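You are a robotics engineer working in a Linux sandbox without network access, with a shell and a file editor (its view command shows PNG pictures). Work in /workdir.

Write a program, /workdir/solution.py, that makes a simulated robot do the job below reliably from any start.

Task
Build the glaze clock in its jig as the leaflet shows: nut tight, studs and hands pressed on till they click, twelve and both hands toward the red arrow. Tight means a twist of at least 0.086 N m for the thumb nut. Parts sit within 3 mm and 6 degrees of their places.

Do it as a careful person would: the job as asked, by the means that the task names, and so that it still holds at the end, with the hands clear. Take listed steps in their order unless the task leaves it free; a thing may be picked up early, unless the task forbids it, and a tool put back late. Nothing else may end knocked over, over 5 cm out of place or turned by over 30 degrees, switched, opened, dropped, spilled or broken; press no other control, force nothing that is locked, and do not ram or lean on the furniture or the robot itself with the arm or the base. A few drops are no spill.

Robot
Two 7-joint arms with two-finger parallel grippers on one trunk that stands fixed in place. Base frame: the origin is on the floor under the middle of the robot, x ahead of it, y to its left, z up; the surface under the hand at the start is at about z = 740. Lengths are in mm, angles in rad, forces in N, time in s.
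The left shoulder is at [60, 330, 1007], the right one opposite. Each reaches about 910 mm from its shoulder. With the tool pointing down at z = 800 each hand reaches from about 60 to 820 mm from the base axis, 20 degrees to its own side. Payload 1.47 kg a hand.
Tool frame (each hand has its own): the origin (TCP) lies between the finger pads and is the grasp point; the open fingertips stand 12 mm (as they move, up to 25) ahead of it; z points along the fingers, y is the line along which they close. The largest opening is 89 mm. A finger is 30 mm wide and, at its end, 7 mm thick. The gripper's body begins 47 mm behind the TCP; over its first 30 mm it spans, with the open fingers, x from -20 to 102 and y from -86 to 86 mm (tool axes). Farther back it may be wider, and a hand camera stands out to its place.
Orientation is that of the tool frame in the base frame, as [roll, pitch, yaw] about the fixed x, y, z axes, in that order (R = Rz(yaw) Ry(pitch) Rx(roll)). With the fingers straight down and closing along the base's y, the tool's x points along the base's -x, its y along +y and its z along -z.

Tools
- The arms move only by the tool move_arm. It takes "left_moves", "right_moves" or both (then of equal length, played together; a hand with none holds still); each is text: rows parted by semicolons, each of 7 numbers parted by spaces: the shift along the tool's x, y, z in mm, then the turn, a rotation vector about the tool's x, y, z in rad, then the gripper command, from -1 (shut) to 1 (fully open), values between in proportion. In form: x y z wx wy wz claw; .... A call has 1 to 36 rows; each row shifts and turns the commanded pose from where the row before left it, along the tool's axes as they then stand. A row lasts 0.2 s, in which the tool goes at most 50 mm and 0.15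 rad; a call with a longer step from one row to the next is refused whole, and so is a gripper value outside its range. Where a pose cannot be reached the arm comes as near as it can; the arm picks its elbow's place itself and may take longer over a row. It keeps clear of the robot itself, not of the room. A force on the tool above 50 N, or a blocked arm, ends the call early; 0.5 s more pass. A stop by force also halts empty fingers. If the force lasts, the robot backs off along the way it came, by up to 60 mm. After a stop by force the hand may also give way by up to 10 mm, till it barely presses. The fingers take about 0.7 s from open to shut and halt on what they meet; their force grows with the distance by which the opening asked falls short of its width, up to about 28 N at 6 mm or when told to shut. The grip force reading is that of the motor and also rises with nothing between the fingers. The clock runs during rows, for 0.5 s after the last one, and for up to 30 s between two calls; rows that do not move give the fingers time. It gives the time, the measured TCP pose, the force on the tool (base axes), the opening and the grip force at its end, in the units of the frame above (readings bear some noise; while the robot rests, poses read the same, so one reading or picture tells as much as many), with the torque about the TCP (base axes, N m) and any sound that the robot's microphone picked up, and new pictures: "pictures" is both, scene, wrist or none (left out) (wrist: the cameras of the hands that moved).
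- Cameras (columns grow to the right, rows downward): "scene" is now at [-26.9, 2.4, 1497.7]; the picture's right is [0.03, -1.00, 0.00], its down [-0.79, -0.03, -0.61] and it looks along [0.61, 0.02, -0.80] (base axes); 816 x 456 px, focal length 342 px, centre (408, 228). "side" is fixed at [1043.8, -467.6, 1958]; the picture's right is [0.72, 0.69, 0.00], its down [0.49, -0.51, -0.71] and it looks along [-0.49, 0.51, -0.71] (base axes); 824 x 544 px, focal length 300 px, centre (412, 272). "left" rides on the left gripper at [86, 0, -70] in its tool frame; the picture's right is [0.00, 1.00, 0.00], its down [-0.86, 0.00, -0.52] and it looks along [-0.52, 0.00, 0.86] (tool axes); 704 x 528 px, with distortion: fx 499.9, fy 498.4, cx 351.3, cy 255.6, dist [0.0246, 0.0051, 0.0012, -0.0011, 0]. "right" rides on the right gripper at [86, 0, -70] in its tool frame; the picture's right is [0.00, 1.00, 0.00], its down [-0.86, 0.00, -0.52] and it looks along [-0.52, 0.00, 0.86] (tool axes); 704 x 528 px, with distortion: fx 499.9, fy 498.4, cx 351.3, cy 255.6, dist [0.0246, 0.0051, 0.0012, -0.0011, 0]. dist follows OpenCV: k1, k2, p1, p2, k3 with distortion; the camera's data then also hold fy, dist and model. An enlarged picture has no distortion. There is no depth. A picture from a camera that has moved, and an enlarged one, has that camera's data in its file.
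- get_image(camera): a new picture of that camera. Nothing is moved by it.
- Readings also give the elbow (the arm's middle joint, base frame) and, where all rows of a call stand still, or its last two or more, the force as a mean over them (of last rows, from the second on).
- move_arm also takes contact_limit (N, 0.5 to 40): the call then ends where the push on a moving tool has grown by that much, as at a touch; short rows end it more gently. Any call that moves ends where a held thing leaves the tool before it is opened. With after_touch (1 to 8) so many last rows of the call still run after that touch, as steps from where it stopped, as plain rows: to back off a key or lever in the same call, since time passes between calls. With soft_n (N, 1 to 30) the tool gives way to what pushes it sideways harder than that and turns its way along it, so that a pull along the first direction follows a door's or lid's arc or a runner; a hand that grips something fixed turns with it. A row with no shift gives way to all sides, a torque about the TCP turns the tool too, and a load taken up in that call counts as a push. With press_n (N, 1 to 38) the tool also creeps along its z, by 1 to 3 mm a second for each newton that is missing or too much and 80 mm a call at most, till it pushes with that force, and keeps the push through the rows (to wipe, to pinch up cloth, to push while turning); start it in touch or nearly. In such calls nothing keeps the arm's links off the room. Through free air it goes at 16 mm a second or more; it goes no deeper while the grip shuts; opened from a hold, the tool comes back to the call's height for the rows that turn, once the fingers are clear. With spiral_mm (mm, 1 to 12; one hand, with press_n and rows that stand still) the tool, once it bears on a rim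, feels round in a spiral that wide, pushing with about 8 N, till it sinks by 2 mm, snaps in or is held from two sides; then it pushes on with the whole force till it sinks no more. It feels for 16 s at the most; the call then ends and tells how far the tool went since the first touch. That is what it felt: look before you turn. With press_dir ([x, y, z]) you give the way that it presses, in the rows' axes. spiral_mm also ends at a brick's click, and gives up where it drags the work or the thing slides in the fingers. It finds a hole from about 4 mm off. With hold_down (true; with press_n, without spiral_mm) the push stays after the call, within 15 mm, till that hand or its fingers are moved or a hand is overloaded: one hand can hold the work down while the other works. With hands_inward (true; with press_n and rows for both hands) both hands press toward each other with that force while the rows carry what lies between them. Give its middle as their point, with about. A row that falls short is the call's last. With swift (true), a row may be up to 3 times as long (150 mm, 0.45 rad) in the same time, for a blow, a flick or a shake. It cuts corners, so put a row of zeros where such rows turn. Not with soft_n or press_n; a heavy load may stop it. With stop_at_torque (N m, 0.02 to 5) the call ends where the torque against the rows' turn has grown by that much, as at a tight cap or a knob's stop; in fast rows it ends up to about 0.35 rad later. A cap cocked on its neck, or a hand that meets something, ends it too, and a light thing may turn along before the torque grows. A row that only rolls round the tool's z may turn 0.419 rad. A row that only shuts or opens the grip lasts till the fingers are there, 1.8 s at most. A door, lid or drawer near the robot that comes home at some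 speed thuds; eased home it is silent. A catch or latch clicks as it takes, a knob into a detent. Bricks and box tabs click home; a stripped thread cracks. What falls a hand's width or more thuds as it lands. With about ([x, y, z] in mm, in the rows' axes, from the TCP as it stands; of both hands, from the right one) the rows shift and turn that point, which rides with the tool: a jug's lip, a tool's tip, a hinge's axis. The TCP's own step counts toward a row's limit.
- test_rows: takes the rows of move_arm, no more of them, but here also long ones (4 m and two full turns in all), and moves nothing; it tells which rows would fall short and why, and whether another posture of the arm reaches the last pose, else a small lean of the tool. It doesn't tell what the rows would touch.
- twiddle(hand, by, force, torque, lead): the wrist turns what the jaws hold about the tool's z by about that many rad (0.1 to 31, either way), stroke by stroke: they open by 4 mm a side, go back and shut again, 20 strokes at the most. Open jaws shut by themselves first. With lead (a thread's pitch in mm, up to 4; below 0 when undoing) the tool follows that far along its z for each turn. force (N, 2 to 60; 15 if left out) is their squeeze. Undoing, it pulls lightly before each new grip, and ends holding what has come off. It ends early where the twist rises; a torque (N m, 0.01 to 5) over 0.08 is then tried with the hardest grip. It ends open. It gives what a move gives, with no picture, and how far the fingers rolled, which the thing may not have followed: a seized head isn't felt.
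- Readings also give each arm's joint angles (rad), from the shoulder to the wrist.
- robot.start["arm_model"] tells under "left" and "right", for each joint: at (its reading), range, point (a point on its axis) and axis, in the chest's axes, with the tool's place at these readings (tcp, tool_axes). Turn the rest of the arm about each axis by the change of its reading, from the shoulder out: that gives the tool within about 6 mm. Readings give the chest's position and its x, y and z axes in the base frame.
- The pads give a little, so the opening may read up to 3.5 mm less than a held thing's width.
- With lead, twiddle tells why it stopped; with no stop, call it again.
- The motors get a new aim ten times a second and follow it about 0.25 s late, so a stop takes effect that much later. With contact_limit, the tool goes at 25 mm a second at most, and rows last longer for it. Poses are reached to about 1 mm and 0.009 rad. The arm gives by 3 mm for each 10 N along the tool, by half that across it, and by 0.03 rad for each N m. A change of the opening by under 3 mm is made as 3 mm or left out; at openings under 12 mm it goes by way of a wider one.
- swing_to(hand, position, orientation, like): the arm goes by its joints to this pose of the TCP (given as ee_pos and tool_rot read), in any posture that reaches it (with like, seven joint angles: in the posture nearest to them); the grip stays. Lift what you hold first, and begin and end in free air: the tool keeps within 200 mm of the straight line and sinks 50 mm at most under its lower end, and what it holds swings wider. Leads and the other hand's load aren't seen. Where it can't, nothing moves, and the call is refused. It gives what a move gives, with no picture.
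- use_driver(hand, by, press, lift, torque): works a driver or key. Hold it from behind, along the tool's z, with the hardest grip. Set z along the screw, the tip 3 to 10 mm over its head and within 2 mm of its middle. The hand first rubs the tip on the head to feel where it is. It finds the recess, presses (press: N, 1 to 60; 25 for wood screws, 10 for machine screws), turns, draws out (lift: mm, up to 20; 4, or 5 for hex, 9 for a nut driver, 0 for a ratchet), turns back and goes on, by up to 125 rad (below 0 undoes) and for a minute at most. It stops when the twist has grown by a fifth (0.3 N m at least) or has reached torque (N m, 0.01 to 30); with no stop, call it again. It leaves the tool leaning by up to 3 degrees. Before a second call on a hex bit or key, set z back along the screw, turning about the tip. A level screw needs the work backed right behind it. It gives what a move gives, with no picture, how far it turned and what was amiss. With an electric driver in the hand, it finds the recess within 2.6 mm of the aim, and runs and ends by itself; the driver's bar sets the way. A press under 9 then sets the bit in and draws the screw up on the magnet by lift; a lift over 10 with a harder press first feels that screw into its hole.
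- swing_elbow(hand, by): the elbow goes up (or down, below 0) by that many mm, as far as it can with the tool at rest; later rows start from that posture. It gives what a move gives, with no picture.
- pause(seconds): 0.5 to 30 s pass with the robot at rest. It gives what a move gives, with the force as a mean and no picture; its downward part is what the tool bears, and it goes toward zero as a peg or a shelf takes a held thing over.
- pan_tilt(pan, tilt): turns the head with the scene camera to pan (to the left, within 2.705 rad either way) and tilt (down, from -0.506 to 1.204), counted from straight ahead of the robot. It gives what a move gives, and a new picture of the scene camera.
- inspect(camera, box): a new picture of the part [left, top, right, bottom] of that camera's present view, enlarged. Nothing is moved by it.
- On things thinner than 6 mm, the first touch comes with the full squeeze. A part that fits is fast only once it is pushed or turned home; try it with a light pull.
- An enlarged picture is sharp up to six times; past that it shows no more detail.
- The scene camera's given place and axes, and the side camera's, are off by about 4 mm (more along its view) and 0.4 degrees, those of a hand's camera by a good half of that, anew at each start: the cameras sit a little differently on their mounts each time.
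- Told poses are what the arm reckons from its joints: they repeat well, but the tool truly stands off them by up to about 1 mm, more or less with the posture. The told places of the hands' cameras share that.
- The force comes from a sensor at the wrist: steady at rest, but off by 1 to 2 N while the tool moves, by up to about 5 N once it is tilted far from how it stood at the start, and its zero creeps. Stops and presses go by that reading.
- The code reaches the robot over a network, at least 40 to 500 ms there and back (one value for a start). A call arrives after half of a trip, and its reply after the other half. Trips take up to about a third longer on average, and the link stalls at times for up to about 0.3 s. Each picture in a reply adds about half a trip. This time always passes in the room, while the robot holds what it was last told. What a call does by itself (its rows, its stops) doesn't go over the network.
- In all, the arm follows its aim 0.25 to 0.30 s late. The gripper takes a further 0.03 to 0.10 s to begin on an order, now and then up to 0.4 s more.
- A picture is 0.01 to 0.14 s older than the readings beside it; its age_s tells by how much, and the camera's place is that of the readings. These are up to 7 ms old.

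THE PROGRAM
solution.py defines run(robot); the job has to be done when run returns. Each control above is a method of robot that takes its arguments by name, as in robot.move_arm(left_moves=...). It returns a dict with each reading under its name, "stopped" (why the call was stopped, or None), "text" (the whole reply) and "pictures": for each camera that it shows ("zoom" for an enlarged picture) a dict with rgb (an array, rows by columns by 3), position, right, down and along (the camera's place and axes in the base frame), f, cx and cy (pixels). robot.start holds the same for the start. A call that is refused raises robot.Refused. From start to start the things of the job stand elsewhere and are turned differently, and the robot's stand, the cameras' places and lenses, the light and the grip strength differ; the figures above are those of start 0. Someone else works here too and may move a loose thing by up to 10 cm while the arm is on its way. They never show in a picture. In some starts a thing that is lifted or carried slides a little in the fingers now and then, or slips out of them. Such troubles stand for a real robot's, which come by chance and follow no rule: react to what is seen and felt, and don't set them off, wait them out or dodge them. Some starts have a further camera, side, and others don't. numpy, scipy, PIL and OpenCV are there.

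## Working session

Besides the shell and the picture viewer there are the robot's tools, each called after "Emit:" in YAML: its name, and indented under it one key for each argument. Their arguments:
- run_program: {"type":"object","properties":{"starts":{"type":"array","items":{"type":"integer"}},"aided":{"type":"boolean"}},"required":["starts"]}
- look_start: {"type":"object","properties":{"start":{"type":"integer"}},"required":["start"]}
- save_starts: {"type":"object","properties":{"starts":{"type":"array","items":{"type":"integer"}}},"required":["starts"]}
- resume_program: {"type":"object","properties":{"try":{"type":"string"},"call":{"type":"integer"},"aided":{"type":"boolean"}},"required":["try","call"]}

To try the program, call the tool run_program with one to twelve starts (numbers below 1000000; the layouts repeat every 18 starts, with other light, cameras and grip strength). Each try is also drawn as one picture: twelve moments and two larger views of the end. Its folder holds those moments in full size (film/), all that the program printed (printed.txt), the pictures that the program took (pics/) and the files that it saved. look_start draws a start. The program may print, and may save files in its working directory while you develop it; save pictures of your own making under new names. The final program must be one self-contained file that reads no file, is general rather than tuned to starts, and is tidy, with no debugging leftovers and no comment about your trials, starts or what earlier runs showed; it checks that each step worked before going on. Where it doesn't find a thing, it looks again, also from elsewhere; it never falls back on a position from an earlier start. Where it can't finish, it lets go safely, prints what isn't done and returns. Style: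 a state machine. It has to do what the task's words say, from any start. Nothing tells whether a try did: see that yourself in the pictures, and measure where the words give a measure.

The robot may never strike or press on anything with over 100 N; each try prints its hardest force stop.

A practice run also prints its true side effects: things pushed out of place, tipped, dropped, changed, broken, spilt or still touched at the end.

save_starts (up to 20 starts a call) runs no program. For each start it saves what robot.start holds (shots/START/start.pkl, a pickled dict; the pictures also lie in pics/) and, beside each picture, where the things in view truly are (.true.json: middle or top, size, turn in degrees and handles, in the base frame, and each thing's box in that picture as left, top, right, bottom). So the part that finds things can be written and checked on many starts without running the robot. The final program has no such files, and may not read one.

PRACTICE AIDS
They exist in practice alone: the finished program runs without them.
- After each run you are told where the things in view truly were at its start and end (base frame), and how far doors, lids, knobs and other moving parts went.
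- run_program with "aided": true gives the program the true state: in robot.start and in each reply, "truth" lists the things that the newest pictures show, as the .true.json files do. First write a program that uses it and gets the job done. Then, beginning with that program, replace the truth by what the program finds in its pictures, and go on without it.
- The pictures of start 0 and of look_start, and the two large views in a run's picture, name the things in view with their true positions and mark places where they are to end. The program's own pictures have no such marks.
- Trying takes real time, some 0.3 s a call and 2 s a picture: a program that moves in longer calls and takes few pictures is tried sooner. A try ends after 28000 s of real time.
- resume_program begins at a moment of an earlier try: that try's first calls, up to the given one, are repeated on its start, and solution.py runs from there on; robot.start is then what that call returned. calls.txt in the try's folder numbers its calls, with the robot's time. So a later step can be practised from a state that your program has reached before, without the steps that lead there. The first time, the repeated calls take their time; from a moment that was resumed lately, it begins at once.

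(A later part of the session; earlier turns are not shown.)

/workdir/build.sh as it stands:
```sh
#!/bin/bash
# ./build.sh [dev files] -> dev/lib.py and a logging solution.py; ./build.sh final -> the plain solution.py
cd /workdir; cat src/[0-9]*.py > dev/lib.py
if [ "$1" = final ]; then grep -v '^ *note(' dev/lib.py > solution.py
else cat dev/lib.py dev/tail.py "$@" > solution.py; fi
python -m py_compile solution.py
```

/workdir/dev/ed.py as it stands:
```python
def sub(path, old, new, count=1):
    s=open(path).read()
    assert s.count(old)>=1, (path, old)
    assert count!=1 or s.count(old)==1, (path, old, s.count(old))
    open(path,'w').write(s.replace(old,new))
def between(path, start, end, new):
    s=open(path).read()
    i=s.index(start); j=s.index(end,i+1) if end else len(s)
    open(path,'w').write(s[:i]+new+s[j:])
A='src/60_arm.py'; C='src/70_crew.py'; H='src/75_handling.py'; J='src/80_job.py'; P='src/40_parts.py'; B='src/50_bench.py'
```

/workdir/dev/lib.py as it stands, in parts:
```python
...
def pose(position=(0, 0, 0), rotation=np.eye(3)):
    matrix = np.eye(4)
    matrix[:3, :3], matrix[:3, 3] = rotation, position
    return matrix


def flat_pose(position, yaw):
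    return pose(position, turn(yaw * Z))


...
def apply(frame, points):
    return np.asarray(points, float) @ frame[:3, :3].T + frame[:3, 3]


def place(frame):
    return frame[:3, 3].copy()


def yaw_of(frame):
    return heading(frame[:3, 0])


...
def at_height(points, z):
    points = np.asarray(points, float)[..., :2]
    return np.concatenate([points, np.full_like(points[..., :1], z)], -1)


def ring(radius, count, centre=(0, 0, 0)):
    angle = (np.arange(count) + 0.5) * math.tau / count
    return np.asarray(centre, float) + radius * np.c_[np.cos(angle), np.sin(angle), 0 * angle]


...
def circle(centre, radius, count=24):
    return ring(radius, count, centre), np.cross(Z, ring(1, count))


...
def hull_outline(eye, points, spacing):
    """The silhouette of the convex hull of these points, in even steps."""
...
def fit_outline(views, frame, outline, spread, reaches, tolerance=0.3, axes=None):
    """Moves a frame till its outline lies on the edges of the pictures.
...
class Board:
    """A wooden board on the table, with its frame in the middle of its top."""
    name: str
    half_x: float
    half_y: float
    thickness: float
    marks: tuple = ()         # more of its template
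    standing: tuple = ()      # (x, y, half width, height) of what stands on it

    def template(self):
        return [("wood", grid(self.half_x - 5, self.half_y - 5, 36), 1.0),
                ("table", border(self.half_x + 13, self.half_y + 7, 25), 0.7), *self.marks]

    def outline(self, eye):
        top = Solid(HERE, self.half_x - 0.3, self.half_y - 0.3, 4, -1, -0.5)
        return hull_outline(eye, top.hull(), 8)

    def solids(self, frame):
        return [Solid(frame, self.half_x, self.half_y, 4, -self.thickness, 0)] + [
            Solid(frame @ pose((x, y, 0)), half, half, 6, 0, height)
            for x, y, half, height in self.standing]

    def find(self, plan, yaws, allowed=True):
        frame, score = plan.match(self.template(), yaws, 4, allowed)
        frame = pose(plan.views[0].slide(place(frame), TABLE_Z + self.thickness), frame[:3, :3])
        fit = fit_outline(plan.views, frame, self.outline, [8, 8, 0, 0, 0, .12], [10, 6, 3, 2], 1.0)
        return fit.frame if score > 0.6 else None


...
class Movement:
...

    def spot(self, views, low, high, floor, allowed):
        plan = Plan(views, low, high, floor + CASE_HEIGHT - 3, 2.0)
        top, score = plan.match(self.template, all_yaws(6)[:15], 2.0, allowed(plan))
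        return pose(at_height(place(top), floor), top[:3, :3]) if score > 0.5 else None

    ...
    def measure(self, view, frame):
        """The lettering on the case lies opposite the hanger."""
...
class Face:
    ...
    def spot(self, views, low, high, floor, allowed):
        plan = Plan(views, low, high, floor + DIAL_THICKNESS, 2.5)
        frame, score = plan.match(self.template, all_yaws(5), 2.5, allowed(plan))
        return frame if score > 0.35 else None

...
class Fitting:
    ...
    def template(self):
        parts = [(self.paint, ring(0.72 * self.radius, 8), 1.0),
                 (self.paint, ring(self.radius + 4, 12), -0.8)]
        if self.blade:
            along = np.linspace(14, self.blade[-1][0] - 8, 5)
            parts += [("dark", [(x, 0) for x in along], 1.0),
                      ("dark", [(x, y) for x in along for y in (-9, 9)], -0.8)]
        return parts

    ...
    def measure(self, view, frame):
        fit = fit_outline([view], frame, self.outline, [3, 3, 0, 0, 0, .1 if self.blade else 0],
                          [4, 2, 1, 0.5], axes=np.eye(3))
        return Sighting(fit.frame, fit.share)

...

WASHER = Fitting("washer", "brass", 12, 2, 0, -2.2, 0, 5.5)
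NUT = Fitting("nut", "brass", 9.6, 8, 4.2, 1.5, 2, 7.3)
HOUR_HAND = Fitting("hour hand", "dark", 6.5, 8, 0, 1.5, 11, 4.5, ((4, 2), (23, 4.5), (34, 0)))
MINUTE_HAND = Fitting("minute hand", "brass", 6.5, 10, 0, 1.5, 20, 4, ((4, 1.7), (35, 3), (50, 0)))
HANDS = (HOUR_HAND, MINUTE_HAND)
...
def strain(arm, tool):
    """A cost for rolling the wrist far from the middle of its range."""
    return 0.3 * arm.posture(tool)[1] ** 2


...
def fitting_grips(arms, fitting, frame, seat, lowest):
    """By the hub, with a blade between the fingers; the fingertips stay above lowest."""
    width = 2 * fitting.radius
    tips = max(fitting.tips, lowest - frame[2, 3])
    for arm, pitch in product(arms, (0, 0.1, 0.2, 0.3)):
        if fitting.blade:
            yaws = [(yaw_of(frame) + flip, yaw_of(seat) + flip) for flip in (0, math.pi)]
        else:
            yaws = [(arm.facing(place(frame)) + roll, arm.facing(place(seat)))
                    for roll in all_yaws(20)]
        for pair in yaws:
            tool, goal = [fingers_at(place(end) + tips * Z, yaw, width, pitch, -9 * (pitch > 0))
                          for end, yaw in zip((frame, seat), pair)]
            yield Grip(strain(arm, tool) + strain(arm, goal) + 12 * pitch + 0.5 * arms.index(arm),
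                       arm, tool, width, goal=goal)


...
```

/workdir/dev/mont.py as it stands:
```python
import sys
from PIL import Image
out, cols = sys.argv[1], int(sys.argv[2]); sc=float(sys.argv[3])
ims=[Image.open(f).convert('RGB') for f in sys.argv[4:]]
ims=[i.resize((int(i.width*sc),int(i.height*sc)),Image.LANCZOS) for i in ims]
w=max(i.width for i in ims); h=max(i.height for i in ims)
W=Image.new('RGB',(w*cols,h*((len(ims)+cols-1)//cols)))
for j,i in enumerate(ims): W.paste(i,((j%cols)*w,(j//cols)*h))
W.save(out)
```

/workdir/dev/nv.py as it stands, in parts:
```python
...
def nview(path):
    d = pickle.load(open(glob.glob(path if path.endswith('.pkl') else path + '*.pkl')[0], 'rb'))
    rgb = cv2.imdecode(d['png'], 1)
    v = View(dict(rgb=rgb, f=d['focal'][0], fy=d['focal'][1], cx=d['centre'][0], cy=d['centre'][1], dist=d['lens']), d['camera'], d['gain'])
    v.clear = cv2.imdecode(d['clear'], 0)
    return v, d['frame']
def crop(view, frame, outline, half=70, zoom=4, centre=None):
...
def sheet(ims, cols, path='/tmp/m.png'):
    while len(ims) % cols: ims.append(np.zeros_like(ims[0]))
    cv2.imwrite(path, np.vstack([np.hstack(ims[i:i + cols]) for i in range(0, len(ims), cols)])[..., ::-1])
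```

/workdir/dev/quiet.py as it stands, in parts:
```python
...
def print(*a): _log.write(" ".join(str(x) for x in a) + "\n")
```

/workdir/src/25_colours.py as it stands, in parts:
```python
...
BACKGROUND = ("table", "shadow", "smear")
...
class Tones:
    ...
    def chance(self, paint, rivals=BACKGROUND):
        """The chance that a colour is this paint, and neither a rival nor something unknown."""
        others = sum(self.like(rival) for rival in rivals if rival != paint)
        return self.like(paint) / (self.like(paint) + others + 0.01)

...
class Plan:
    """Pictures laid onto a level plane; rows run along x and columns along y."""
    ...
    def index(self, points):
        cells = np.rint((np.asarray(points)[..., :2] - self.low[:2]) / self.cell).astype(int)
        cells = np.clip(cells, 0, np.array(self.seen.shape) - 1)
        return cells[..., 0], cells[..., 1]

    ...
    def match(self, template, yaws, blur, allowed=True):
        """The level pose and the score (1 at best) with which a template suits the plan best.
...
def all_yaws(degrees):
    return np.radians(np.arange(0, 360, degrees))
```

```bash
cd /workdir && for s in 85 80 78 81; do echo "#### $s"; grep -E "^!!|held|located|grip for" runs/029_start$s/log.txt | cut -c1-105 | sed 's/minute hand/M/g; s/hour hand/H/g; s/minute_hand/M/; s/hour_hand/H/; s/^ *//' | awk '!/held change/ || /\[[^]]*\] \[.*0\.[1-9]/' | head -$([ $s = 85 -o $s = 81 ] && echo 62 || echo 26); done
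```

```text
#### 85
n004_located_H at [ 474.9 -168.   758. ]
!! ## droop H 0.75 spin 0.00
n005_held_H share 0.97/62 at [560.8 100.5 811. ]
held change [-4.17  0.19  2.7 ] [ 0.    -0.514  0.003]
!! the H has turned too far in the fingers
n006_held_H share 0.92/63 at [563.9 101.2 814.4]
!! the H has turned too far in the fingers
n007_located_H at [ 399.7 -168.   740. ]
grip for H cost 0.8 -> 0.8 room 6.5 left slide 0.0 width 13.0 gap 10.0 lean 0.00 roll 0.99
n009_held_H share 0.94/52 at [564.9 101.5 815.3]
!! ## OK H after droop; steps 10
n010_located_H at [ 399. -168.  740.]
grip for H cost 0.6 -> 0.6 room 6.5 left slide 0.0 width 13.0 gap 10.0 lean 0.00 roll 0.61
n012_held_H share 0.96/53 at [565.5 101.3 814.8]
!! ## side H at [ 413. -168.  745.]
!! dropped on purpose
n013_located_H at [ 391.1 -174.7  740. ]
grip for H cost 0.8 -> 0.8 room 6.5 left slide 0.0 width 13.0 gap 10.0 lean 0.00 roll -0.93
n015_held_H share 0.92/52 at [566.6 101.  813.3]
!! ## OK H after side; steps 8
n016_located_H at [ 399.4 -167.8  740. ]
grip for H cost 0.6 -> 0.6 room 6.5 left slide 0.0 width 13.0 gap 10.0 lean 0.00 roll 0.58
n018_held_H share 0.98/45 at [567.1 102.2 815.9]
held change [ 2.72 -0.56 -1.56] [0.    0.136 0.008]
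n019_held_H share 1.00/45 at [564.  101.4 814.9]
!! ## drop H at [ 400. -209.  745.]
!! dropped on purpose
n020_located_H at [ 397.7 -211.   748. ]
grip for H cost 0.7 -> 0.7 room 6.5 right slide 0.0 width 13.0 gap 10.0 lean 0.35 roll -1.5
!! the right arm was stopped in row 16 (right hand): the arm was blocked (arm near the robot's body); the
n022_located_H at [ 414.5 -121.7  740. ]
grip for H cost 0.8 -> 0.8 room 6.5 left slide 0.0 width 13.0 gap 10.0 lean 0.00 roll 0.98
n024_held_H share 0.98/47 at [566.9 101.9 816.1]
held change [ 2.36 -0.91 -1.53] [ 0.002  0.132 -0.009]
n025_held_H share 0.98/49 at [564.7 101.5 814.6]
!! ## OK H after drop; steps 12
n026_located_H at [ 396.9 -126.3  740. ]
grip for H cost 0.6 -> 0.6 room 6.5 left slide 0.0 width 13.0 gap 10.0 lean 0.00 roll 0.55
n028_held_H share 1.00/45 at [568.  101.2 816.8]
held change [ 2.91 -0.77 -3.1 ] [ 0.001  0.126 -0.012]
n029_held_H share 0.96/46 at [564.6 100.8 813.6]
!! ## back H at [413. 204. 745.]
!! dropped on purpose
n030_located_H at [447.3 266.  746.5]
grip for H cost 0.3 -> 32.5 room -3.5 left slide 0.0 width 13.0 gap 10.0 lean 0.00 roll 1.0
!! the H is no longer where it was
n032_located_H at [447.5 265.4 746.5]
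grip for H cost 0.4 -> 34.9 room -3.8 left slide 0.0 width 13.0 gap 10.0 lean 0.00 roll 1.1
!! the H is no longer where it was
n034_located_H at [448.2 265.3 746.5]
grip for H cost 0.4 -> 34.9 room -3.8 left slide 0.0 width 13.0 gap 10.0 lean 0.00 roll 1.1
!! the H is no longer where it was
n036_located_H at [440.8 224.3 746.5]
grip for H cost 0.2 -> 0.2 room 6.5 left slide 0.0 width 13.0 gap 10.0 lean 0.00 roll -0.85
n038_located_H at [415.3 215.8 740. ]
grip for H cost 0.4 -> 0.4 room 6.5 left slide 0.0 width 13.0 gap 10.0 lean 0.00 roll 1.09
n040_held_H share 1.00/52 at [566.1 101.1 813.6]
!! ## OK H after back; steps 23
n041_located_M at [ 475.3 -213.4  758. ]
!! ## droop M 0.84 spin 0.26
n042_held_M share 0.92/77 at [563.4 100.2 818.6]
held change [-2.18 -0.46 -4.21] [-0.05  -0.899  0.245]
#### 80
n004_located_M at [ 546.6 -198.   758. ]
!! ## droop M 0.60 spin -0.00
!! the right arm fell short of its goal
!! the right arm fell short of its goal
!! the M does not show from near
!! the M does not show from near
n022_located_M at [448.5 220.7 746.5]
grip for M none
!! no hand can get at the M
n023_located_M at [448.5 220.6 746.5]
grip for M none
!! no hand can get at the M
n024_located_M at [448.4 220.5 746.5]
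grip for M none
!! no hand can get at the M
!! the M does not show from near
!! the M does not show from near
n062_located_M at [ 534.9 -188.9  756.5]
grip for M none
!! no hand can get at the M
#### 78
n004_located_M at [ 393.5 -273.   758. ]
!! ## droop M 0.74 spin 0.48
n005_held_M share 0.88/75 at [463.3  49.4 818.8]
held change [-2.14  0.13 -4.54] [-0.297 -0.887  0.392]
!! the M has turned too far in the fingers
n006_held_M share 0.87/76 at [465.5  48.8 813.9]
!! the M has turned too far in the fingers
n007_located_M at [ 303.8 -247.9  740. ]
grip for M cost 0.5 -> 0.5 room 6.5 left slide 0.0 width 13.0 gap 10.0 lean 0.00 roll 0.0
n009_held_M share 0.87/75 at [466.2  48.5 814.3]
!! ## OK M after droop; steps 10
n010_located_M at [ 300.7 -247.   740. ]
grip for M cost 0.6 -> 0.6 room 6.5 left slide 0.0 width 13.0 gap 10.0 lean 0.00 roll 0.4
!! the M is no longer where it was
n012_located_M at [ 291.1 -334.4  740. ]
grip for M none
!! no hand can get at the M
n013_located_M at [ 291.4 -334.6  740. ]
grip for M none
!! no hand can get at the M
n014_located_M at [ 291.4 -334.5  740. ]
grip for M none
!! no hand can get at the M
n015_located_M at [ 291.3 -334.6  740. ]
grip for M none
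!! no hand can get at the M
#### 81
n004_located_H at [ 465.9 -227.6  758. ]
!! ## droop H 0.53 spin 0.00
n005_held_H share 0.91/58 at [565.5  49.2 816.5]
held change [-1.08  0.53 -2.68] [ 0.    -0.465  0.001]
!! the H has turned too far in the fingers
n006_held_H share 0.93/58 at [566.   50.1 813.7]
!! the H has turned too far in the fingers
n007_located_H at [496.1 195.6 740. ]
grip for H cost 0.1 -> 0.1 room 6.5 left slide 0.0 width 13.0 gap 10.0 lean 0.00 roll 0.64
n009_held_H share 0.94/52 at [566.1  50.4 813.9]
!! ## OK H after droop; steps 10
n010_located_H at [497.1 195.1 740. ]
grip for H cost 0.0 -> 0.0 room 6.5 left slide 0.0 width 13.0 gap 10.0 lean 0.00 roll 0.29
n012_held_H share 0.98/53 at [565.2  49.2 814.1]
!! ## side H at [524. 194. 745.]
!! dropped on purpose
!! the H does not show from near
n017_located_H at [528.2 202.8 746.5]
grip for H cost 0.3 -> 0.3 room 6.5 left slide 0.0 width 13.0 gap 10.0 lean 0.00 roll -1.03
n019_located_H at [523.6 209.3 740. ]
grip for H cost 0.4 -> 0.4 room 6.5 left slide 0.0 width 13.0 gap 10.0 lean 0.00 roll 1.18
n021_held_H share 1.00/51 at [566.7  50.7 813.8]
!! ## OK H after side; steps 16
n022_located_H at [523.7 208.  740. ]
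grip for H cost 0.0 -> 0.0 room 6.5 left slide 0.0 width 13.0 gap 10.0 lean 0.00 roll 0.26
n024_held_H share 0.94/51 at [567.   50.  814.5]
!! ## drop H at [592. 222. 745.]
!! dropped on purpose
n028_located_H at [597.3 213.9 740. ]
grip for H cost 0.1 -> 0.1 room 6.5 left slide 0.0 width 13.0 gap 10.0 lean 0.00 roll -0.66
n030_held_H share 0.98/51 at [567.2  50.  814.6]
!! ## OK H after drop; steps 10
n031_located_H at [591.9 208.3 740. ]
grip for H cost 0.0 -> 0.0 room 6.5 left slide 0.0 width 13.0 gap 10.0 lean 0.00 roll 0.22
n033_held_H share 0.96/53 at [567.3  49.9 812.8]
!! ## back H at [606. 222. 745.]
!! dropped on purpose
n036_located_H at [641.7 240.2 748. ]
grip for H cost 0.4 -> 0.4 room 6.5 left slide 0.0 width 13.0 gap 10.0 lean 0.35 roll 1.15
n038_located_H at [661.4 260.7 740. ]
grip for H cost 1.6 -> 1.6 room 6.5 left slide 0.0 width 13.0 gap 10.0 lean 0.00 roll -2.33
n040_held_H share 1.00/46 at [568.8  50.6 815.4]
held change [ 2.61  0.26 -2.33] [-0.003  0.119  0.013]
n041_held_H share 0.84/49 at [566.3  50.3 813.7]
!! ## OK H after back; steps 13
n042_located_M at [ 464.  -273.2  758. ]
!! ## droop M 0.84 spin 0.00
n043_held_M share 0.96/80 at [559.9  49.9 812.1]
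held change [-5.94  0.6   1.88] [-0.    -0.815 -0.001]
!! the M has turned too far in the fingers
n044_held_M share 0.70/81 at [565.6  49.3 814. ]
!! the M has turned too far in the fingers
n045_located_M at [496.9 195.  740. ]
grip for M cost 0.1 -> 0.1 room 6.5 left slide 0.0 width 13.0 gap 10.0 lean 0.00 roll 0.6
n047_held_M share 0.99/73 at [565.2  50.  814.1]
!! ## OK M after droop; steps 10
n048_located_M at [497.5 194.2 740. ]
grip for M cost 0.0 -> 0.0 room 6.5 left slide 0.0 width 13.0 gap 10.0 lean 0.00 roll 0.2
n050_held_M share 1.00/67 at [565.6  50.4 816.2]
!! ## side M at [565. 222. 745.]
!! dropped on purpose
!! the M does not show from near
```

```bash
cd /workdir && for s in 85 81 80; do echo "#### $s"; grep -E "^!! ##|minute" runs/029_start$s/log.txt | grep -E "^n|^!!" | cut -c1-75 | sed 's/minute.hand/M/g' | awk -v s=$s '/## side M|## drop M|## back M/{f=1} f||s==80' | head -42 | tr '\n' ';' | sed 's/  */ /g'; echo; done
```

```text
#### 85
!! ## side M at [672. 232. 745.];n050_located_M at [740.4 237.4 746.5];!! no hand can get at the M;n051_not_seen_M;n052_search_M at [741.5 328.8 740. ];n053_search_M at [395.8 222.7 746.5];n054_not_seen_M;!! the M does not show from near;n055_not_seen_M;n056_search_M;n057_search_M at [410.9 -61.8 746.5];n058_search_M at [399.9 219.2 740. ];n059_search_M;n060_search_M at [733. 232.4 740. ];n061_not_seen_M;!! the M does not show from near;n062_not_seen_M;n063_search_M at [745. 326.1 746.5];n064_search_M at [423.3 334.2 746.4];n065_search_M at [466.6 34.5 752. ];n066_search_M;n067_search_M at [395.2 218.8 740. ];n068_search_M at [395. 217.2 740. ];n069_search_M;n070_search_M;n071_search_M at [415.5 -53.4 740. ];n072_search_M;n073_search_M;n074_not_seen_M;!! the M does not show from near;n075_not_seen_M;n076_search_M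 at [741.3 295.9 740. ];n077_search_M at [430.9 321.9 746.4];n078_not_seen_M;!! the M does not show from near;n079_not_seen_M;n080_search_M at [396.9 220.5 740. ];n081_search_M at [399.6 219.5 740. ];n082_search_M at [672.2 238.8 746.5];n083_not_seen_M;!! the M does not show from near;n084_located_M at [740.3 237.1 746.5];
#### 81
!! ## side M at [565. 222. 745.];n051_not_seen_M;n052_search_M at [464. 119. 752.];n053_search_M;n054_search_M at [745.8 137.9 740. ];n055_search_M at [462.3 123.6 752. ];n056_search_M at [461.7 121.5 758.5];n057_search_M;n058_search_M;n059_search_M;n060_search_M;n061_search_M;n062_search_M;n063_not_seen_M;!! the M does not show from near;n064_not_seen_M;n065_search_M at [574.6 243.7 750. ];n066_not_seen_M;!! the M does not show from near;n067_not_seen_M;n068_search_M at [365.2 156.6 746.5];n069_search_M at [741. 231.8 740. ];n070_search_M at [464. 123.7 752. ];n071_search_M at [738.9 259.1 750. ];n072_search_M at [465.5 111.9 758.5];n073_located_M at [380. 100.5 746.5];!! no hand can get at the M;n074_not_seen_M;n075_search_M;n076_search_M at [388.5 104.5 740. ];n077_search_M at [461.7 122.4 752. ];n078_search_M at [468.3 114.9 752. ];n079_search_M;n080_search_M at [ 387.8 -234.1 740. ];n081_search_M;n082_search_M;n083_search_M at [574.4 242.1 740. ];n084_search_M;n085_search_M;n086_not_seen_M;!! the M does not show from near;n087_not_seen_M;
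#### 80
n004_located_M at [ 546.6 -198. 758. ];!! ## droop M 0.60 spin -0.00;n005_not_seen_M;n006_search_M at [ 443.3 -120.5 740. ];n007_search_M at [ 533.9 -151.3 756.5];n008_not_seen_M;!! the M does not show from near;n009_not_seen_M;n010_search_M at [ 447.8 -119.3 740. ];n011_search_M at [ 537. -149.8 758. ];n012_search_M at [ 575.9 -193.4 758. ];n013_search_M at [ 517.4 -154.9 746.5];n014_search_M at [ 575.5 -198.7 756.5];n015_search_M at [449.1 221.2 746.5];n016_search_M at [853.3 303.9 750. ];n017_search_M;n018_search_M at [507.4 188.4 740. ];n019_search_M;n020_search_M;n021_not_seen_M;!! the M does not show from near;n022_located_M at [448.5 220.7 746.5];!! no hand can get at the M;n023_located_M at [448.5 220.6 746.5];!! no hand can get at the M;n024_located_M at [448.4 220.5 746.5];!! no hand can get at the M;n025_not_seen_M;n026_search_M;n027_search_M at [507.7 191.2 746.5];n028_search_M at [532.2 262.2 746.5];n029_search_M;n030_search_M;n031_search_M at [849.2 177.9 746.5];n032_search_M;n033_search_M at [ 535.2 -161.1 756.5];n034_search_M at [ 583.1 -148.5 758. ];n035_search_M at [ 537. -193.1 758. ];n036_not_seen_M;!! the M does not show from near;n037_not_seen_M;n038_search_M at [ 446.1 -121.9 740. ];
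```

```bash
cd /workdir && python dev/mont.py /tmp/m.png 3 0.6 runs/029_start85/n050*.jpg runs/029_start85/n082*.jpg runs/029_start85/n083*.jpg runs/029_start81/n051*.jpg runs/029_start81/n066*.jpg runs/029_start81/n073*.jpg runs/029_start80/n005*.jpg runs/029_start80/n006*.jpg runs/029_start80/n022*.jpg; sed -n 1,135p src/25_colours.py
```

```text
# --------------------------------------------------------------------------
# Colours, and finding things by them in a plan view
# --------------------------------------------------------------------------

HOURS = ("red", "orange", "yellow", "green", "teal", "blue",
         "purple", "pink", "white", "tan", "brown", "black")
TABLE_COLOUR = np.array([0.36, 0.50, 0.61])

# Hue (degrees), saturation and log brightness, then how much each of the three varies.
PAINTS = {
    "red": (9, .79, -.6, 5, .15, .4), "orange": (33, .79, -.3, 4, .12, .25),
    "yellow": (50, .78, -.25, 4, .13, .3), "green": (131, .35, -.6, 14, .10, .3),
    "teal": (178, .62, -.72, 6, .18, .35), "blue": (215, .70, -.7, 3, .14, .4),
    "purple": (264, .28, -.4, 10, .06, .3), "pink": (-1, .31, -.3, 8, .07, .3),
    "white": (90, .04, -.15, 60, .05, .25), "tan": (45, .34, -.33, 4, .07, .3),
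    "brown": (28, .62, -.95, 5, .17, .3), "black": (45, .2, -1.7, 40, .22, .4),
    "table": (206, .41, -.5, 3, .06, .2), "shadow": (205, .45, -.9, 5, .09, .35),
    "smear": (202, .24, -.35, 6, .09, .18),
    "brass": (46, .80, -.55, 5, .15, .5), "wood": (44, .40, -.15, 8, .14, .4),
    "grey": (90, .04, -.45, 60, .08, .35), "case": (200, .08, -1.5, 60, .14, .55),
}
BACKGROUND = ("table", "shadow", "smear")


def table_gain(picture):
    """The gains that give the blue table in this picture its true colour."""
    rgb = picture["rgb"][::4, ::4].reshape(-1, 3).astype(float)
    ratio = (rgb[:, 0] + 12) / (rgb[:, 2] + 12)
    blue = (ratio > 0.4) & (ratio < 0.86) & (rgb.mean(1) > 55) & (rgb[:, 1] > rgb[:, 0])
    if blue.mean() < 0.03:
        return None
    return TABLE_COLOUR / np.median(rgb[blue], 0)


class Tones:
    """Tells how well each of many balanced colours agrees with a paint."""

    def __init__(self, colours):
        hsv = cv2.cvtColor(np.float32(colours).reshape(-1, 1, 3), cv2.COLOR_RGB2HSV)
        hue, saturation, value = np.moveaxis(hsv.reshape(np.shape(colours)), -1, 0)
        self.a, self.b = saturation * np.cos(np.radians(hue)), saturation * np.sin(np.radians(hue))
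        self.brightness = np.log(value + 0.03)
        self.known = {}

    def like(self, paint):
        if paint not in self.known:
            hue, saturation, brightness, by_hue, by_saturation, by_brightness = PAINTS[paint]
            cos, sin = math.cos(math.radians(hue)), math.sin(math.radians(hue))
            across = (self.b * cos - self.a * sin) / (0.02 + saturation * math.radians(by_hue))
            along = (self.a * cos + self.b * sin - saturation) / by_saturation
            light = (self.brightness - brightness) / by_brightness
            self.known[paint] = np.exp(-0.5 * (across ** 2 + along ** 2 + light ** 2))
            if paint in ("black", "case"):
                self.known[paint] += np.clip((-1.45 - self.brightness) / 0.4, 0, 1)
        return self.known[paint]

    def chance(self, paint, rivals=BACKGROUND):
        """The chance that a colour is this paint, and neither a rival nor something unknown."""
        others = sum(self.like(rival) for rival in rivals if rival != paint)
        return self.like(paint) / (self.like(paint) + others + 0.01)

    def bare_table(self):
        table = sum(self.like(paint) for paint in BACKGROUND)
        return table / (table + self.like("blue") + self.like("white") + 0.003)


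def hour_layer(tones, colour):
    """The chance that a colour is that hour's, and neither another hour's nor the table's."""
    own = 3 * tones.like(colour)
    rivals = sum(tones.like(paint) for paint in HOURS + BACKGROUND if paint != colour)
    return own / (own + rivals + 0.02)


class Plan:
    """Pictures laid onto a level plane; rows run along x and columns along y."""

    def __init__(self, views, low, high, z, cell):
        self.views, self.low, self.cell = views, np.array([low[0], low[1], z], float), cell
        x, y = np.meshgrid(np.arange(low[0], high[0], cell), np.arange(low[1], high[1], cell),
                           indexing="ij")
        self.points = np.dstack([x, y, np.full_like(x, z)]).astype(float)
        colours = np.zeros(self.points.shape, np.float32)
        self.seen = np.zeros(x.shape, bool)
        for view in views:
            pixels = view.project(self.points)
            fresh = view.shows(pixels) & ~self.seen
            colours[fresh] = view.balanced(pixels[fresh])
            self.seen |= fresh
        self.tones = Tones(colours)

    @classmethod
    def around(cls, views, centre, half, cell=1.0):
        return cls(views, centre[:2] - half, centre[:2] + half, centre[2], cell)

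    def index(self, points):
        cells = np.rint((np.asarray(points)[..., :2] - self.low[:2]) / self.cell).astype(int)
        cells = np.clip(cells, 0, np.array(self.seen.shape) - 1)
        return cells[..., 0], cells[..., 1]

    def layer(self, name):
        """How much each cell looks like a paint, like bare table, or dark."""
        if name == "table":
            return self.tones.bare_table() * self.seen
        if name == "dark":
            return np.clip((-1.0 - self.tones.brightness) / 0.3, 0, 1) * self.seen
        return self.tones.chance(name) * self.seen

    def disc_mean(self, layer, radius):
        span = np.arange(-math.ceil(radius / self.cell), math.ceil(radius / self.cell) + 1)
        disc = np.float32(np.hypot(*np.meshgrid(span, span)) * self.cell <= radius)
        return cv2.filter2D(np.float32(layer), -1, disc / disc.sum(),
                            borderType=cv2.BORDER_CONSTANT)

    def spots(self, layer, inner, gap, outer):
        """Scores round spots: the mean within inner, less the mean from gap to outer."""
        ring = (self.disc_mean(layer, outer) * outer ** 2
                - self.disc_mean(layer, gap) * gap ** 2) / (outer ** 2 - gap ** 2)
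        return self.disc_mean(layer, inner) - ring

    def peaks(self, score, count, apart):
        score, found = score.copy(), []
        for _ in range(count):
            best = np.unravel_index(score.argmax(), score.shape)
            found.append((self.points[best].copy(), float(score[best])))
            score[np.linalg.norm(self.points - self.points[best], axis=2) < apart] = -9
        return found

    def covered(self, points):
        """The cells that the convex hull of these points stands on or hides."""
        points = np.concatenate([self.views[0].slide(points, self.low[2]), points])
        cells = np.rint((points[:, 1::-1] - self.low[1::-1]) / self.cell).astype(np.int32)
        mask = np.zeros(self.seen.shape, np.uint8)
        return cv2.fillConvexPoly(mask, cv2.convexHull(cells), 1) > 0
```

View /tmp/m.png

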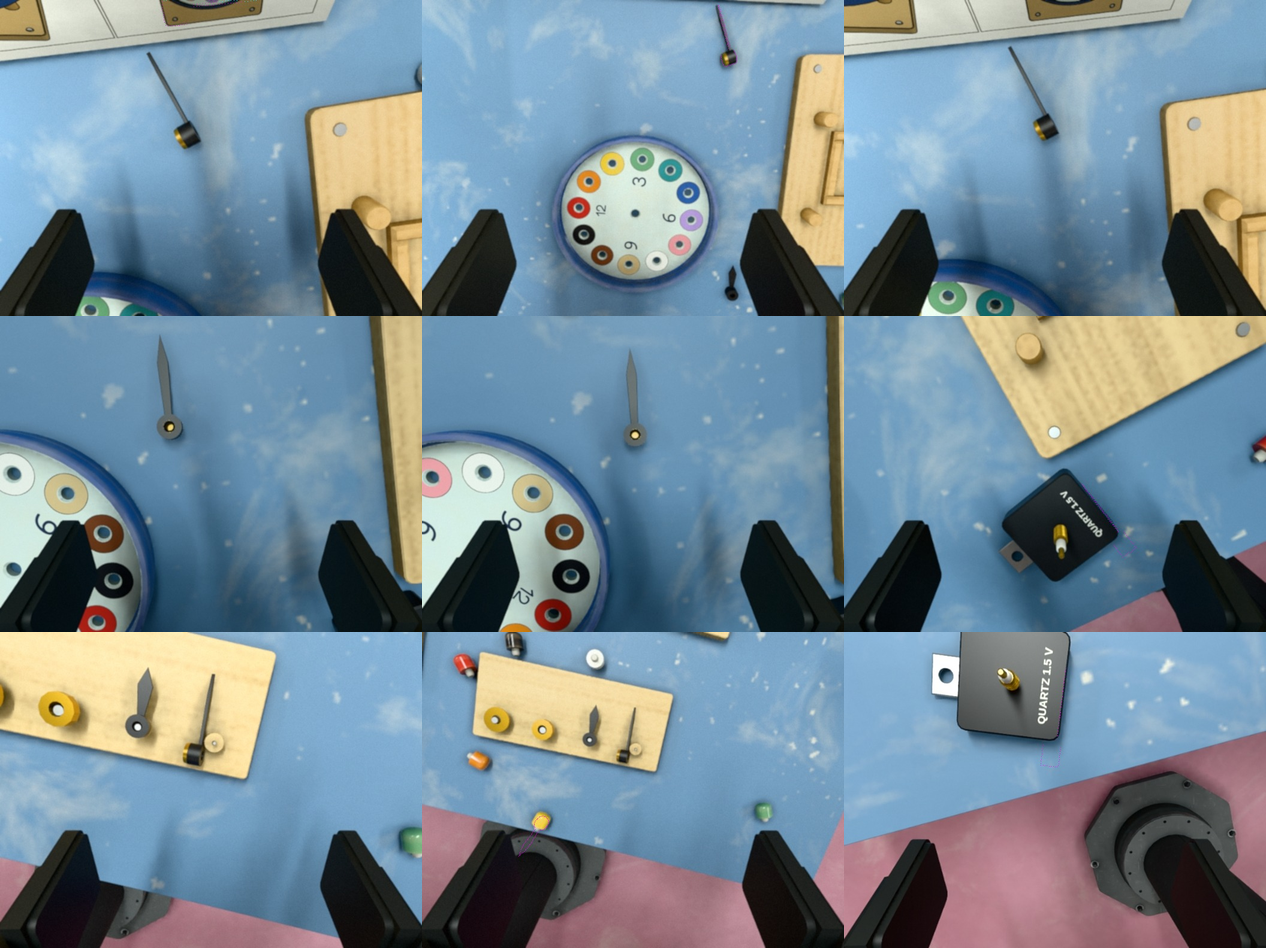

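```bash
cd /workdir && python - <<'E'
import sys; sys.path.insert(0,'dev')
from ed import *
K='src/25_colours.py'
sub(K,'''        """How much each cell looks like a paint, like bare table, or dark."""
''','''        """How much each cell looks like a paint, like bare table, dark, or like some side of a hand."""
''')
sub(K,'''        return self.tones.chance(name) * self.seen
''','''        if name == "hand":
            return self.seen * np.maximum(*(self.tones.chance(paint, (*BACKGROUND, "white", "wood"))
                                            for paint in ("case", "brass")))
        return self.tones.chance(name) * self.seen
''')
between(P,'''        parts = [(self.paint, ring(0.72''','''    def spot(self, views, low, high, floor, allowed):
        """It is likeliest''','''        paint = "hand" if self.blade else "brass"
        parts = [(paint, ring(0.72 * self.radius, 8), 1.0), (paint, ring(self.radius + 4, 12), -0.8)]
        if self.blade:
            along = np.linspace(14, self.blade[-1][0] - 8, 5)
            parts += [(paint, [(x, 0) for x in along], 0.6),
                      (paint, [(x, y) for x in along for y in (-9, 9)], -0.5)]
        return parts

''')
sub(P,'''    name: str
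    paint: str
''','''    name: str
''')
sub(P,'"washer", "brass", ','"washer", '); sub(P,'"nut", "brass", ','"nut", '); sub(P,'"hour hand", "dark", ','"hour hand", '); sub(P,'"minute hand", "brass", ','"minute hand", ')
sub(H,'''    for arm, pitch in product(arms, (0, 0.1, 0.2, 0.3)):''','''    for arm, pitch in product(arms, (0, 0.1, 0.2, 0.3, -0.25)):''')
sub(H,'''width, pitch, -9 * (pitch > 0))''','''width, pitch, -9 * np.sign(pitch))''')
sub(H,'''strain(arm, goal) + 12 * pitch + 0.5 * arms.index(arm),
                       arm, tool, width, goal=goal)''','''strain(arm, goal) + 12 * abs(pitch)
                       + 0.5 * arms.index(arm), arm, tool, width, goal=goal)''')
E
grep -n "\.paint" src/*.py; ./build.sh dev/x_hands.py; cat > /tmp/a.py <<'E'
import sys; sys.path.insert(0,'/workdir/dev')
from nv import *
ims=[]
cases=[('029_start85/n050',(685,240,740),1),('029_start85/n082',(685,240,740),1),('029_start85/n083',(685,240,740),1),('029_start81/n051',(570,230,740),1),('029_start81/n065',(570,230,740),1),('029_start81/n073',(380,100,740),1),('029_start80/n005',(545,-200,750),1),('029_start80/n006',(545,-220,750),1),('022_start85/n104',(475,-214,740),1),('022_start85/n105',(475,-214,740),1),('022_start85/n110',(508,32,752),1),('022_start85/n115',(739,297,740),1),('029_start81/n017',(528,202,740),0),('029_start81/n036',(641,240,740),0),('029_start85/n030',(447,266,740),0),('029_start85/n020',(397,-211,740),0),('029_start85/n007',(397,-168,740),0),('029_start78/n007',(303,-247,740),1)]
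for n,c,m in cases:
    v,_=nview('/workdir/runs/'+n); c=np.array(c,float); part=HANDS[m]; half=40 if c[2]==750 else 115
    plan=Plan([v],c[:2]-half,c[:2]+half,c[2]+5,1.5); sc=plan.match(part.template,all_yaws(6),1.2)[1]
    f=part.spot([v],c[:2]-half,c[:2]+half,c[2],lambda p:True)
    if f is None: print(n,'none',round(sc,2)); ims.append(crop(v,pose(c),None,half=100,zoom=1)); continue
    s=part.measure(v,f); print(n,round(sc,2),round(s.merit,2),np.round(place(s.frame)),np.round(s.frame[:3,2],1))
    ims.append(crop(v,s.frame,part.outline,half=100,zoom=1,centre=apply(s.frame,15*X)))
sheet(ims,6)
E
python /tmp/a.py
```

```text
029_start85/n050 0.6 0.67 [673. 238. 746.] [-0.3  1.  -0. ]
029_start85/n082 0.7 0.69 [672. 239. 746.] [-0.3  1.  -0. ]
029_start85/n083 0.61 0.53 [672. 239. 746.] [-0.3  1.  -0. ]
029_start81/n051 0.86 0.83 [578. 243. 750.] [-0. -0. -1.]
029_start81/n065 0.78 0.76 [578. 243. 750.] [-0. -0. -1.]
029_start81/n073 0.62 0.51 [437. 126. 746.] [ 0.2 -1.  -0. ]
029_start80/n005 0.65 0.73 [ 541. -196.  756.] [-0.1  1.  -0. ]
029_start80/n006 0.54 0.77 [ 541. -195.  756.] [-0.1  1.  -0. ]
022_start85/n104 0.81 0.72 [ 427. -258.  746.] [ 0.5  0.9 -0. ]
022_start85/n105 0.69 0.63 [ 431. -252.  746.] [-0.5 -0.9  0. ]
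022_start85/n110 0.64 0.48 [566.  97. 758.] [-0.1  1.  -0. ]
022_start85/n115 0.51 0.3 [763. 323. 740.] [0. 0. 1.]
029_start81/n017 0.73 0.24 [419. 173. 746.] [-0.5 -0.9  0. ]
029_start81/n036 0.84 0.73 [642. 240. 748.] [-0.  0. -1.]
029_start85/n030 0.64 0.91 [441. 225. 746.] [ 0.4 -0.9  0. ]
029_start85/n020 0.9 0.65 [ 398. -211.  740.] [0. 0. 1.]
029_start85/n007 0.9 0.73 [ 400. -168.  740.] [0. 0. 1.]
029_start78/n007 0.83 0.62 [ 304. -248.  740.] [0. 0. 1.]
```

View /tmp/m.png

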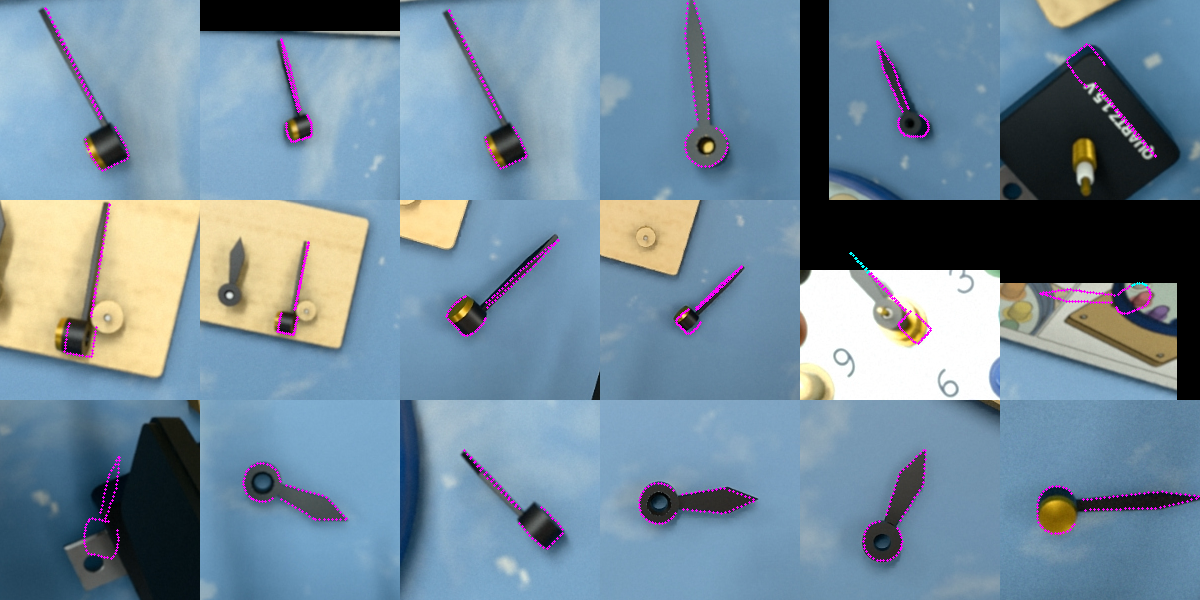

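```bash
cd /workdir && cat > /tmp/a.py <<'E'
import sys; sys.path.insert(0,'/workdir/dev')
from nv import *
ims=[]
for n in ('029_start85/n015','029_start85/n017','029_start85/n018','029_start85/n021','029_start85/n023','029_start85/n024','029_start81/n033','029_start81/n037','029_start81/n039','029_start81/n040'):
    v,f=nview('/workdir/runs/'+n); ims.append(crop(v,f,None,half=65,zoom=2,centre=apply(f,(8,0,4))))
sheet(ims,5)
E
python /tmp/a.py; sed -n '/n016_loc/,/n018_held/p' runs/029_start85/log.txt | cut -c1-150
```

```text
n016_located_hour_hand at [ 399.4 -167.8  740. ]
      saw orange stud [413.7 -53.3 746.7] axis [-0.34 -0.76  0.55] merit 0.52 score 0.69
      saw tan stud [404.6 -74.  745.9] axis [-0.42  0.42  0.81] merit 0.94 score 1.47
== TAKE_FITTING hour hand
      grip for hour hand cost 0.6 -> 0.6 room 6.5 left slide 0.0 width 13.0 gap 10.0 lean 0.00 roll 0.58
   194.0 r move12  p[300.5, -530.8, 960.3] w88.8 F[0.0, 0.3, 0.0] q[-0.0, -0.0, 1.1] e1 
   198.2 l move17  p[399.2, -167.7, 793.6] w51.2 F[-0.4, -0.1, 0.4] q[0.4, -0.3, 0.9] e53 
   199.1 l move1  p[399.3, -167.5, 793.2] w51.2 F[-0.2, 0.0, 0.0] q[0.4, -0.3, 0.9] e53 
   200.0 l move1  p[399.4, -167.4, 796.8] w51.2 F[-0.2, 0.1, -0.1] q[0.4, -0.3, 0.9] e52 
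n017_take_hour_hand share 0.77/65 at [ 399.7 -167.1  740. ]
      moved by [0.3  0.65 0.  ]
   201.4 l move1  p[399.4, -167.2, 796.6] w23.1 F[-0.2, 0.1, -0.1] q[0.4, -0.3, 0.9] e51 
   202.3 l move1  p[399.1, -166.6, 786.2] w23.1 F[-0.4, -0.1, -0.2] q[0.4, -0.3, 0.9] e51 
   204.5 l move7 {'contact_limit': 5.0} p[399.7, -167.4, 767.0] w23.1 F[0.1, -0.1, -0.2] q[0.4, -0.3, 0.8] e53 
   205.9 l move1  p[399.7, -167.4, 767.0] w13.2 F[0.0, 0.0, -0.1] q[0.4, -0.3, 0.8] e53 
== SET_ON hour hand
   210.8 l move20  p[564.3, 101.7, 840.8] w13.2 F[0.1, 0.2, -0.3] q[0.2, -0.1, 0.9] e25 
n018_held_hour_hand share 0.98/45 at [567.1 102.2 815.9]
```

View /tmp/m.png

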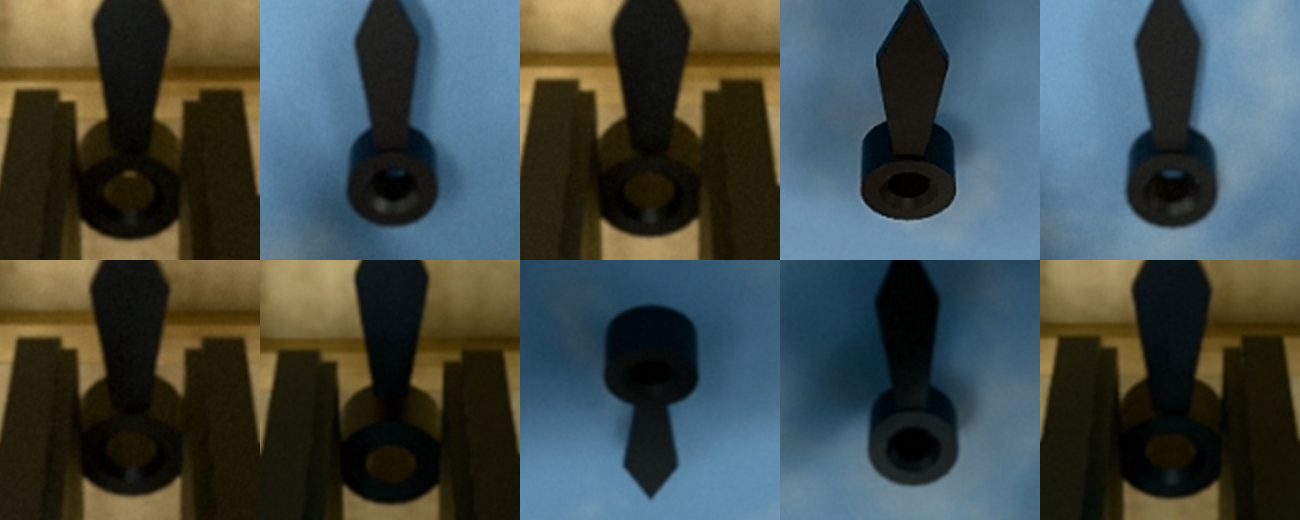

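```bash
cd /workdir && cat > /tmp/a.py <<'E'
import sys; sys.path.insert(0,'/workdir/dev')
from nv import *
cases=[('029_start81/n051',(570,230,740),1,'back'),('029_start81/n066',(570,230,740),1,'back'),('029_start81/n065',(570,230,740),1,'back far'),('029_start78/n007',(303,-247,740),1,'up'),('029_start81/n045',(497,195,740),1,'up'),('029_start81/n036',(641,240,740),0,'back'),('029_start81/n038',(661,260,740),0,'back'),('029_start85/n013',(391,-174,740),0,'back'),('029_start85/n016',(399,-168,740),0,'back'),('029_start85/n020',(397,-211,740),0,'back'),('029_start85/n022',(414,-121,740),0,'back'),('029_start85/n007',(397,-168,740),0,'up'),('029_start85/n038',(415,215,740),0,'up'),('029_start81/n007',(496,195,740),0,'up'),('029_start81/n019',(523,209,740),0,'up'),('029_start81/n028',(597,213,740),0,'up')]
rs=np.arange(2.0,5.1,0.3); print(np.round(rs,1))
for n,c,m,t in cases:
    v,_=nview('/workdir/runs/'+n); c=np.array(c,float); part=HANDS[m]
    f=part.spot([v],c[:2]-40,c[:2]+40,c[2],lambda p:True)
    f=flat_pose(at_height(place(f),740),yaw_of(f))
    hub=fit_outline([v],f,lambda eye:hull_outline(eye,part.bulk,1.2),[1,1,0,0,0,0],[1.5,.8,.5]).frame
    sh=[fit_outline([v],hub,lambda eye:circle(part.height*Z,r,16),[.2,.2,0,0,0,0],[0.4]).share for r in rs]
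    print(n[9:],m,t.ljust(8),' '.join('%3d'%(100*s) for s in sh))
E
python /tmp/a.py
```

```text
[2.  2.3 2.6 2.9 3.2 3.5 3.8 4.1 4.4 4.7 5. ]
81/n051 1 back      31  56  75  75  62  43  37  18   6   6   0
81/n066 1 back     100  50  62  68 100  43  31   0   0   0   0
81/n065 1 back far  56  37  37  37  50  43  31  25   6   6  12
78/n007 1 up        31  31  31  18   6  12  31  18  18   6   0
81/n045 1 up        12  12  18   6  18  25  37  25   6   0   0
81/n036 0 back      31  68 100  56  25  50  50 100  50  37   0
81/n038 0 back      31  12  31  56  37  62  56 100  50  31   0
85/n013 0 back      12  31  56  87  50  62  68  87  50  18   0
85/n016 0 back      43  50  18  37  31  68  62 100  43  31   0
85/n020 0 back       6   6  12  31  37  68  62 100  37  37   0
85/n022 0 back      50  50  68  56  25  56  56 100  50  43   0
85/n007 0 up        56  31  62  93  56  31   0   0   0   0   0
85/n038 0 up        62  68  31  81  62  43   0   0   0   0   0
81/n007 0 up        56  68  31  87  81  43  12   0   0   0   0
81/n019 0 up        50  62  37  87  75  43   0   0   0   0   0
81/n028 0 up        56  56  50  75  56  37   0   0   0   0   0
```

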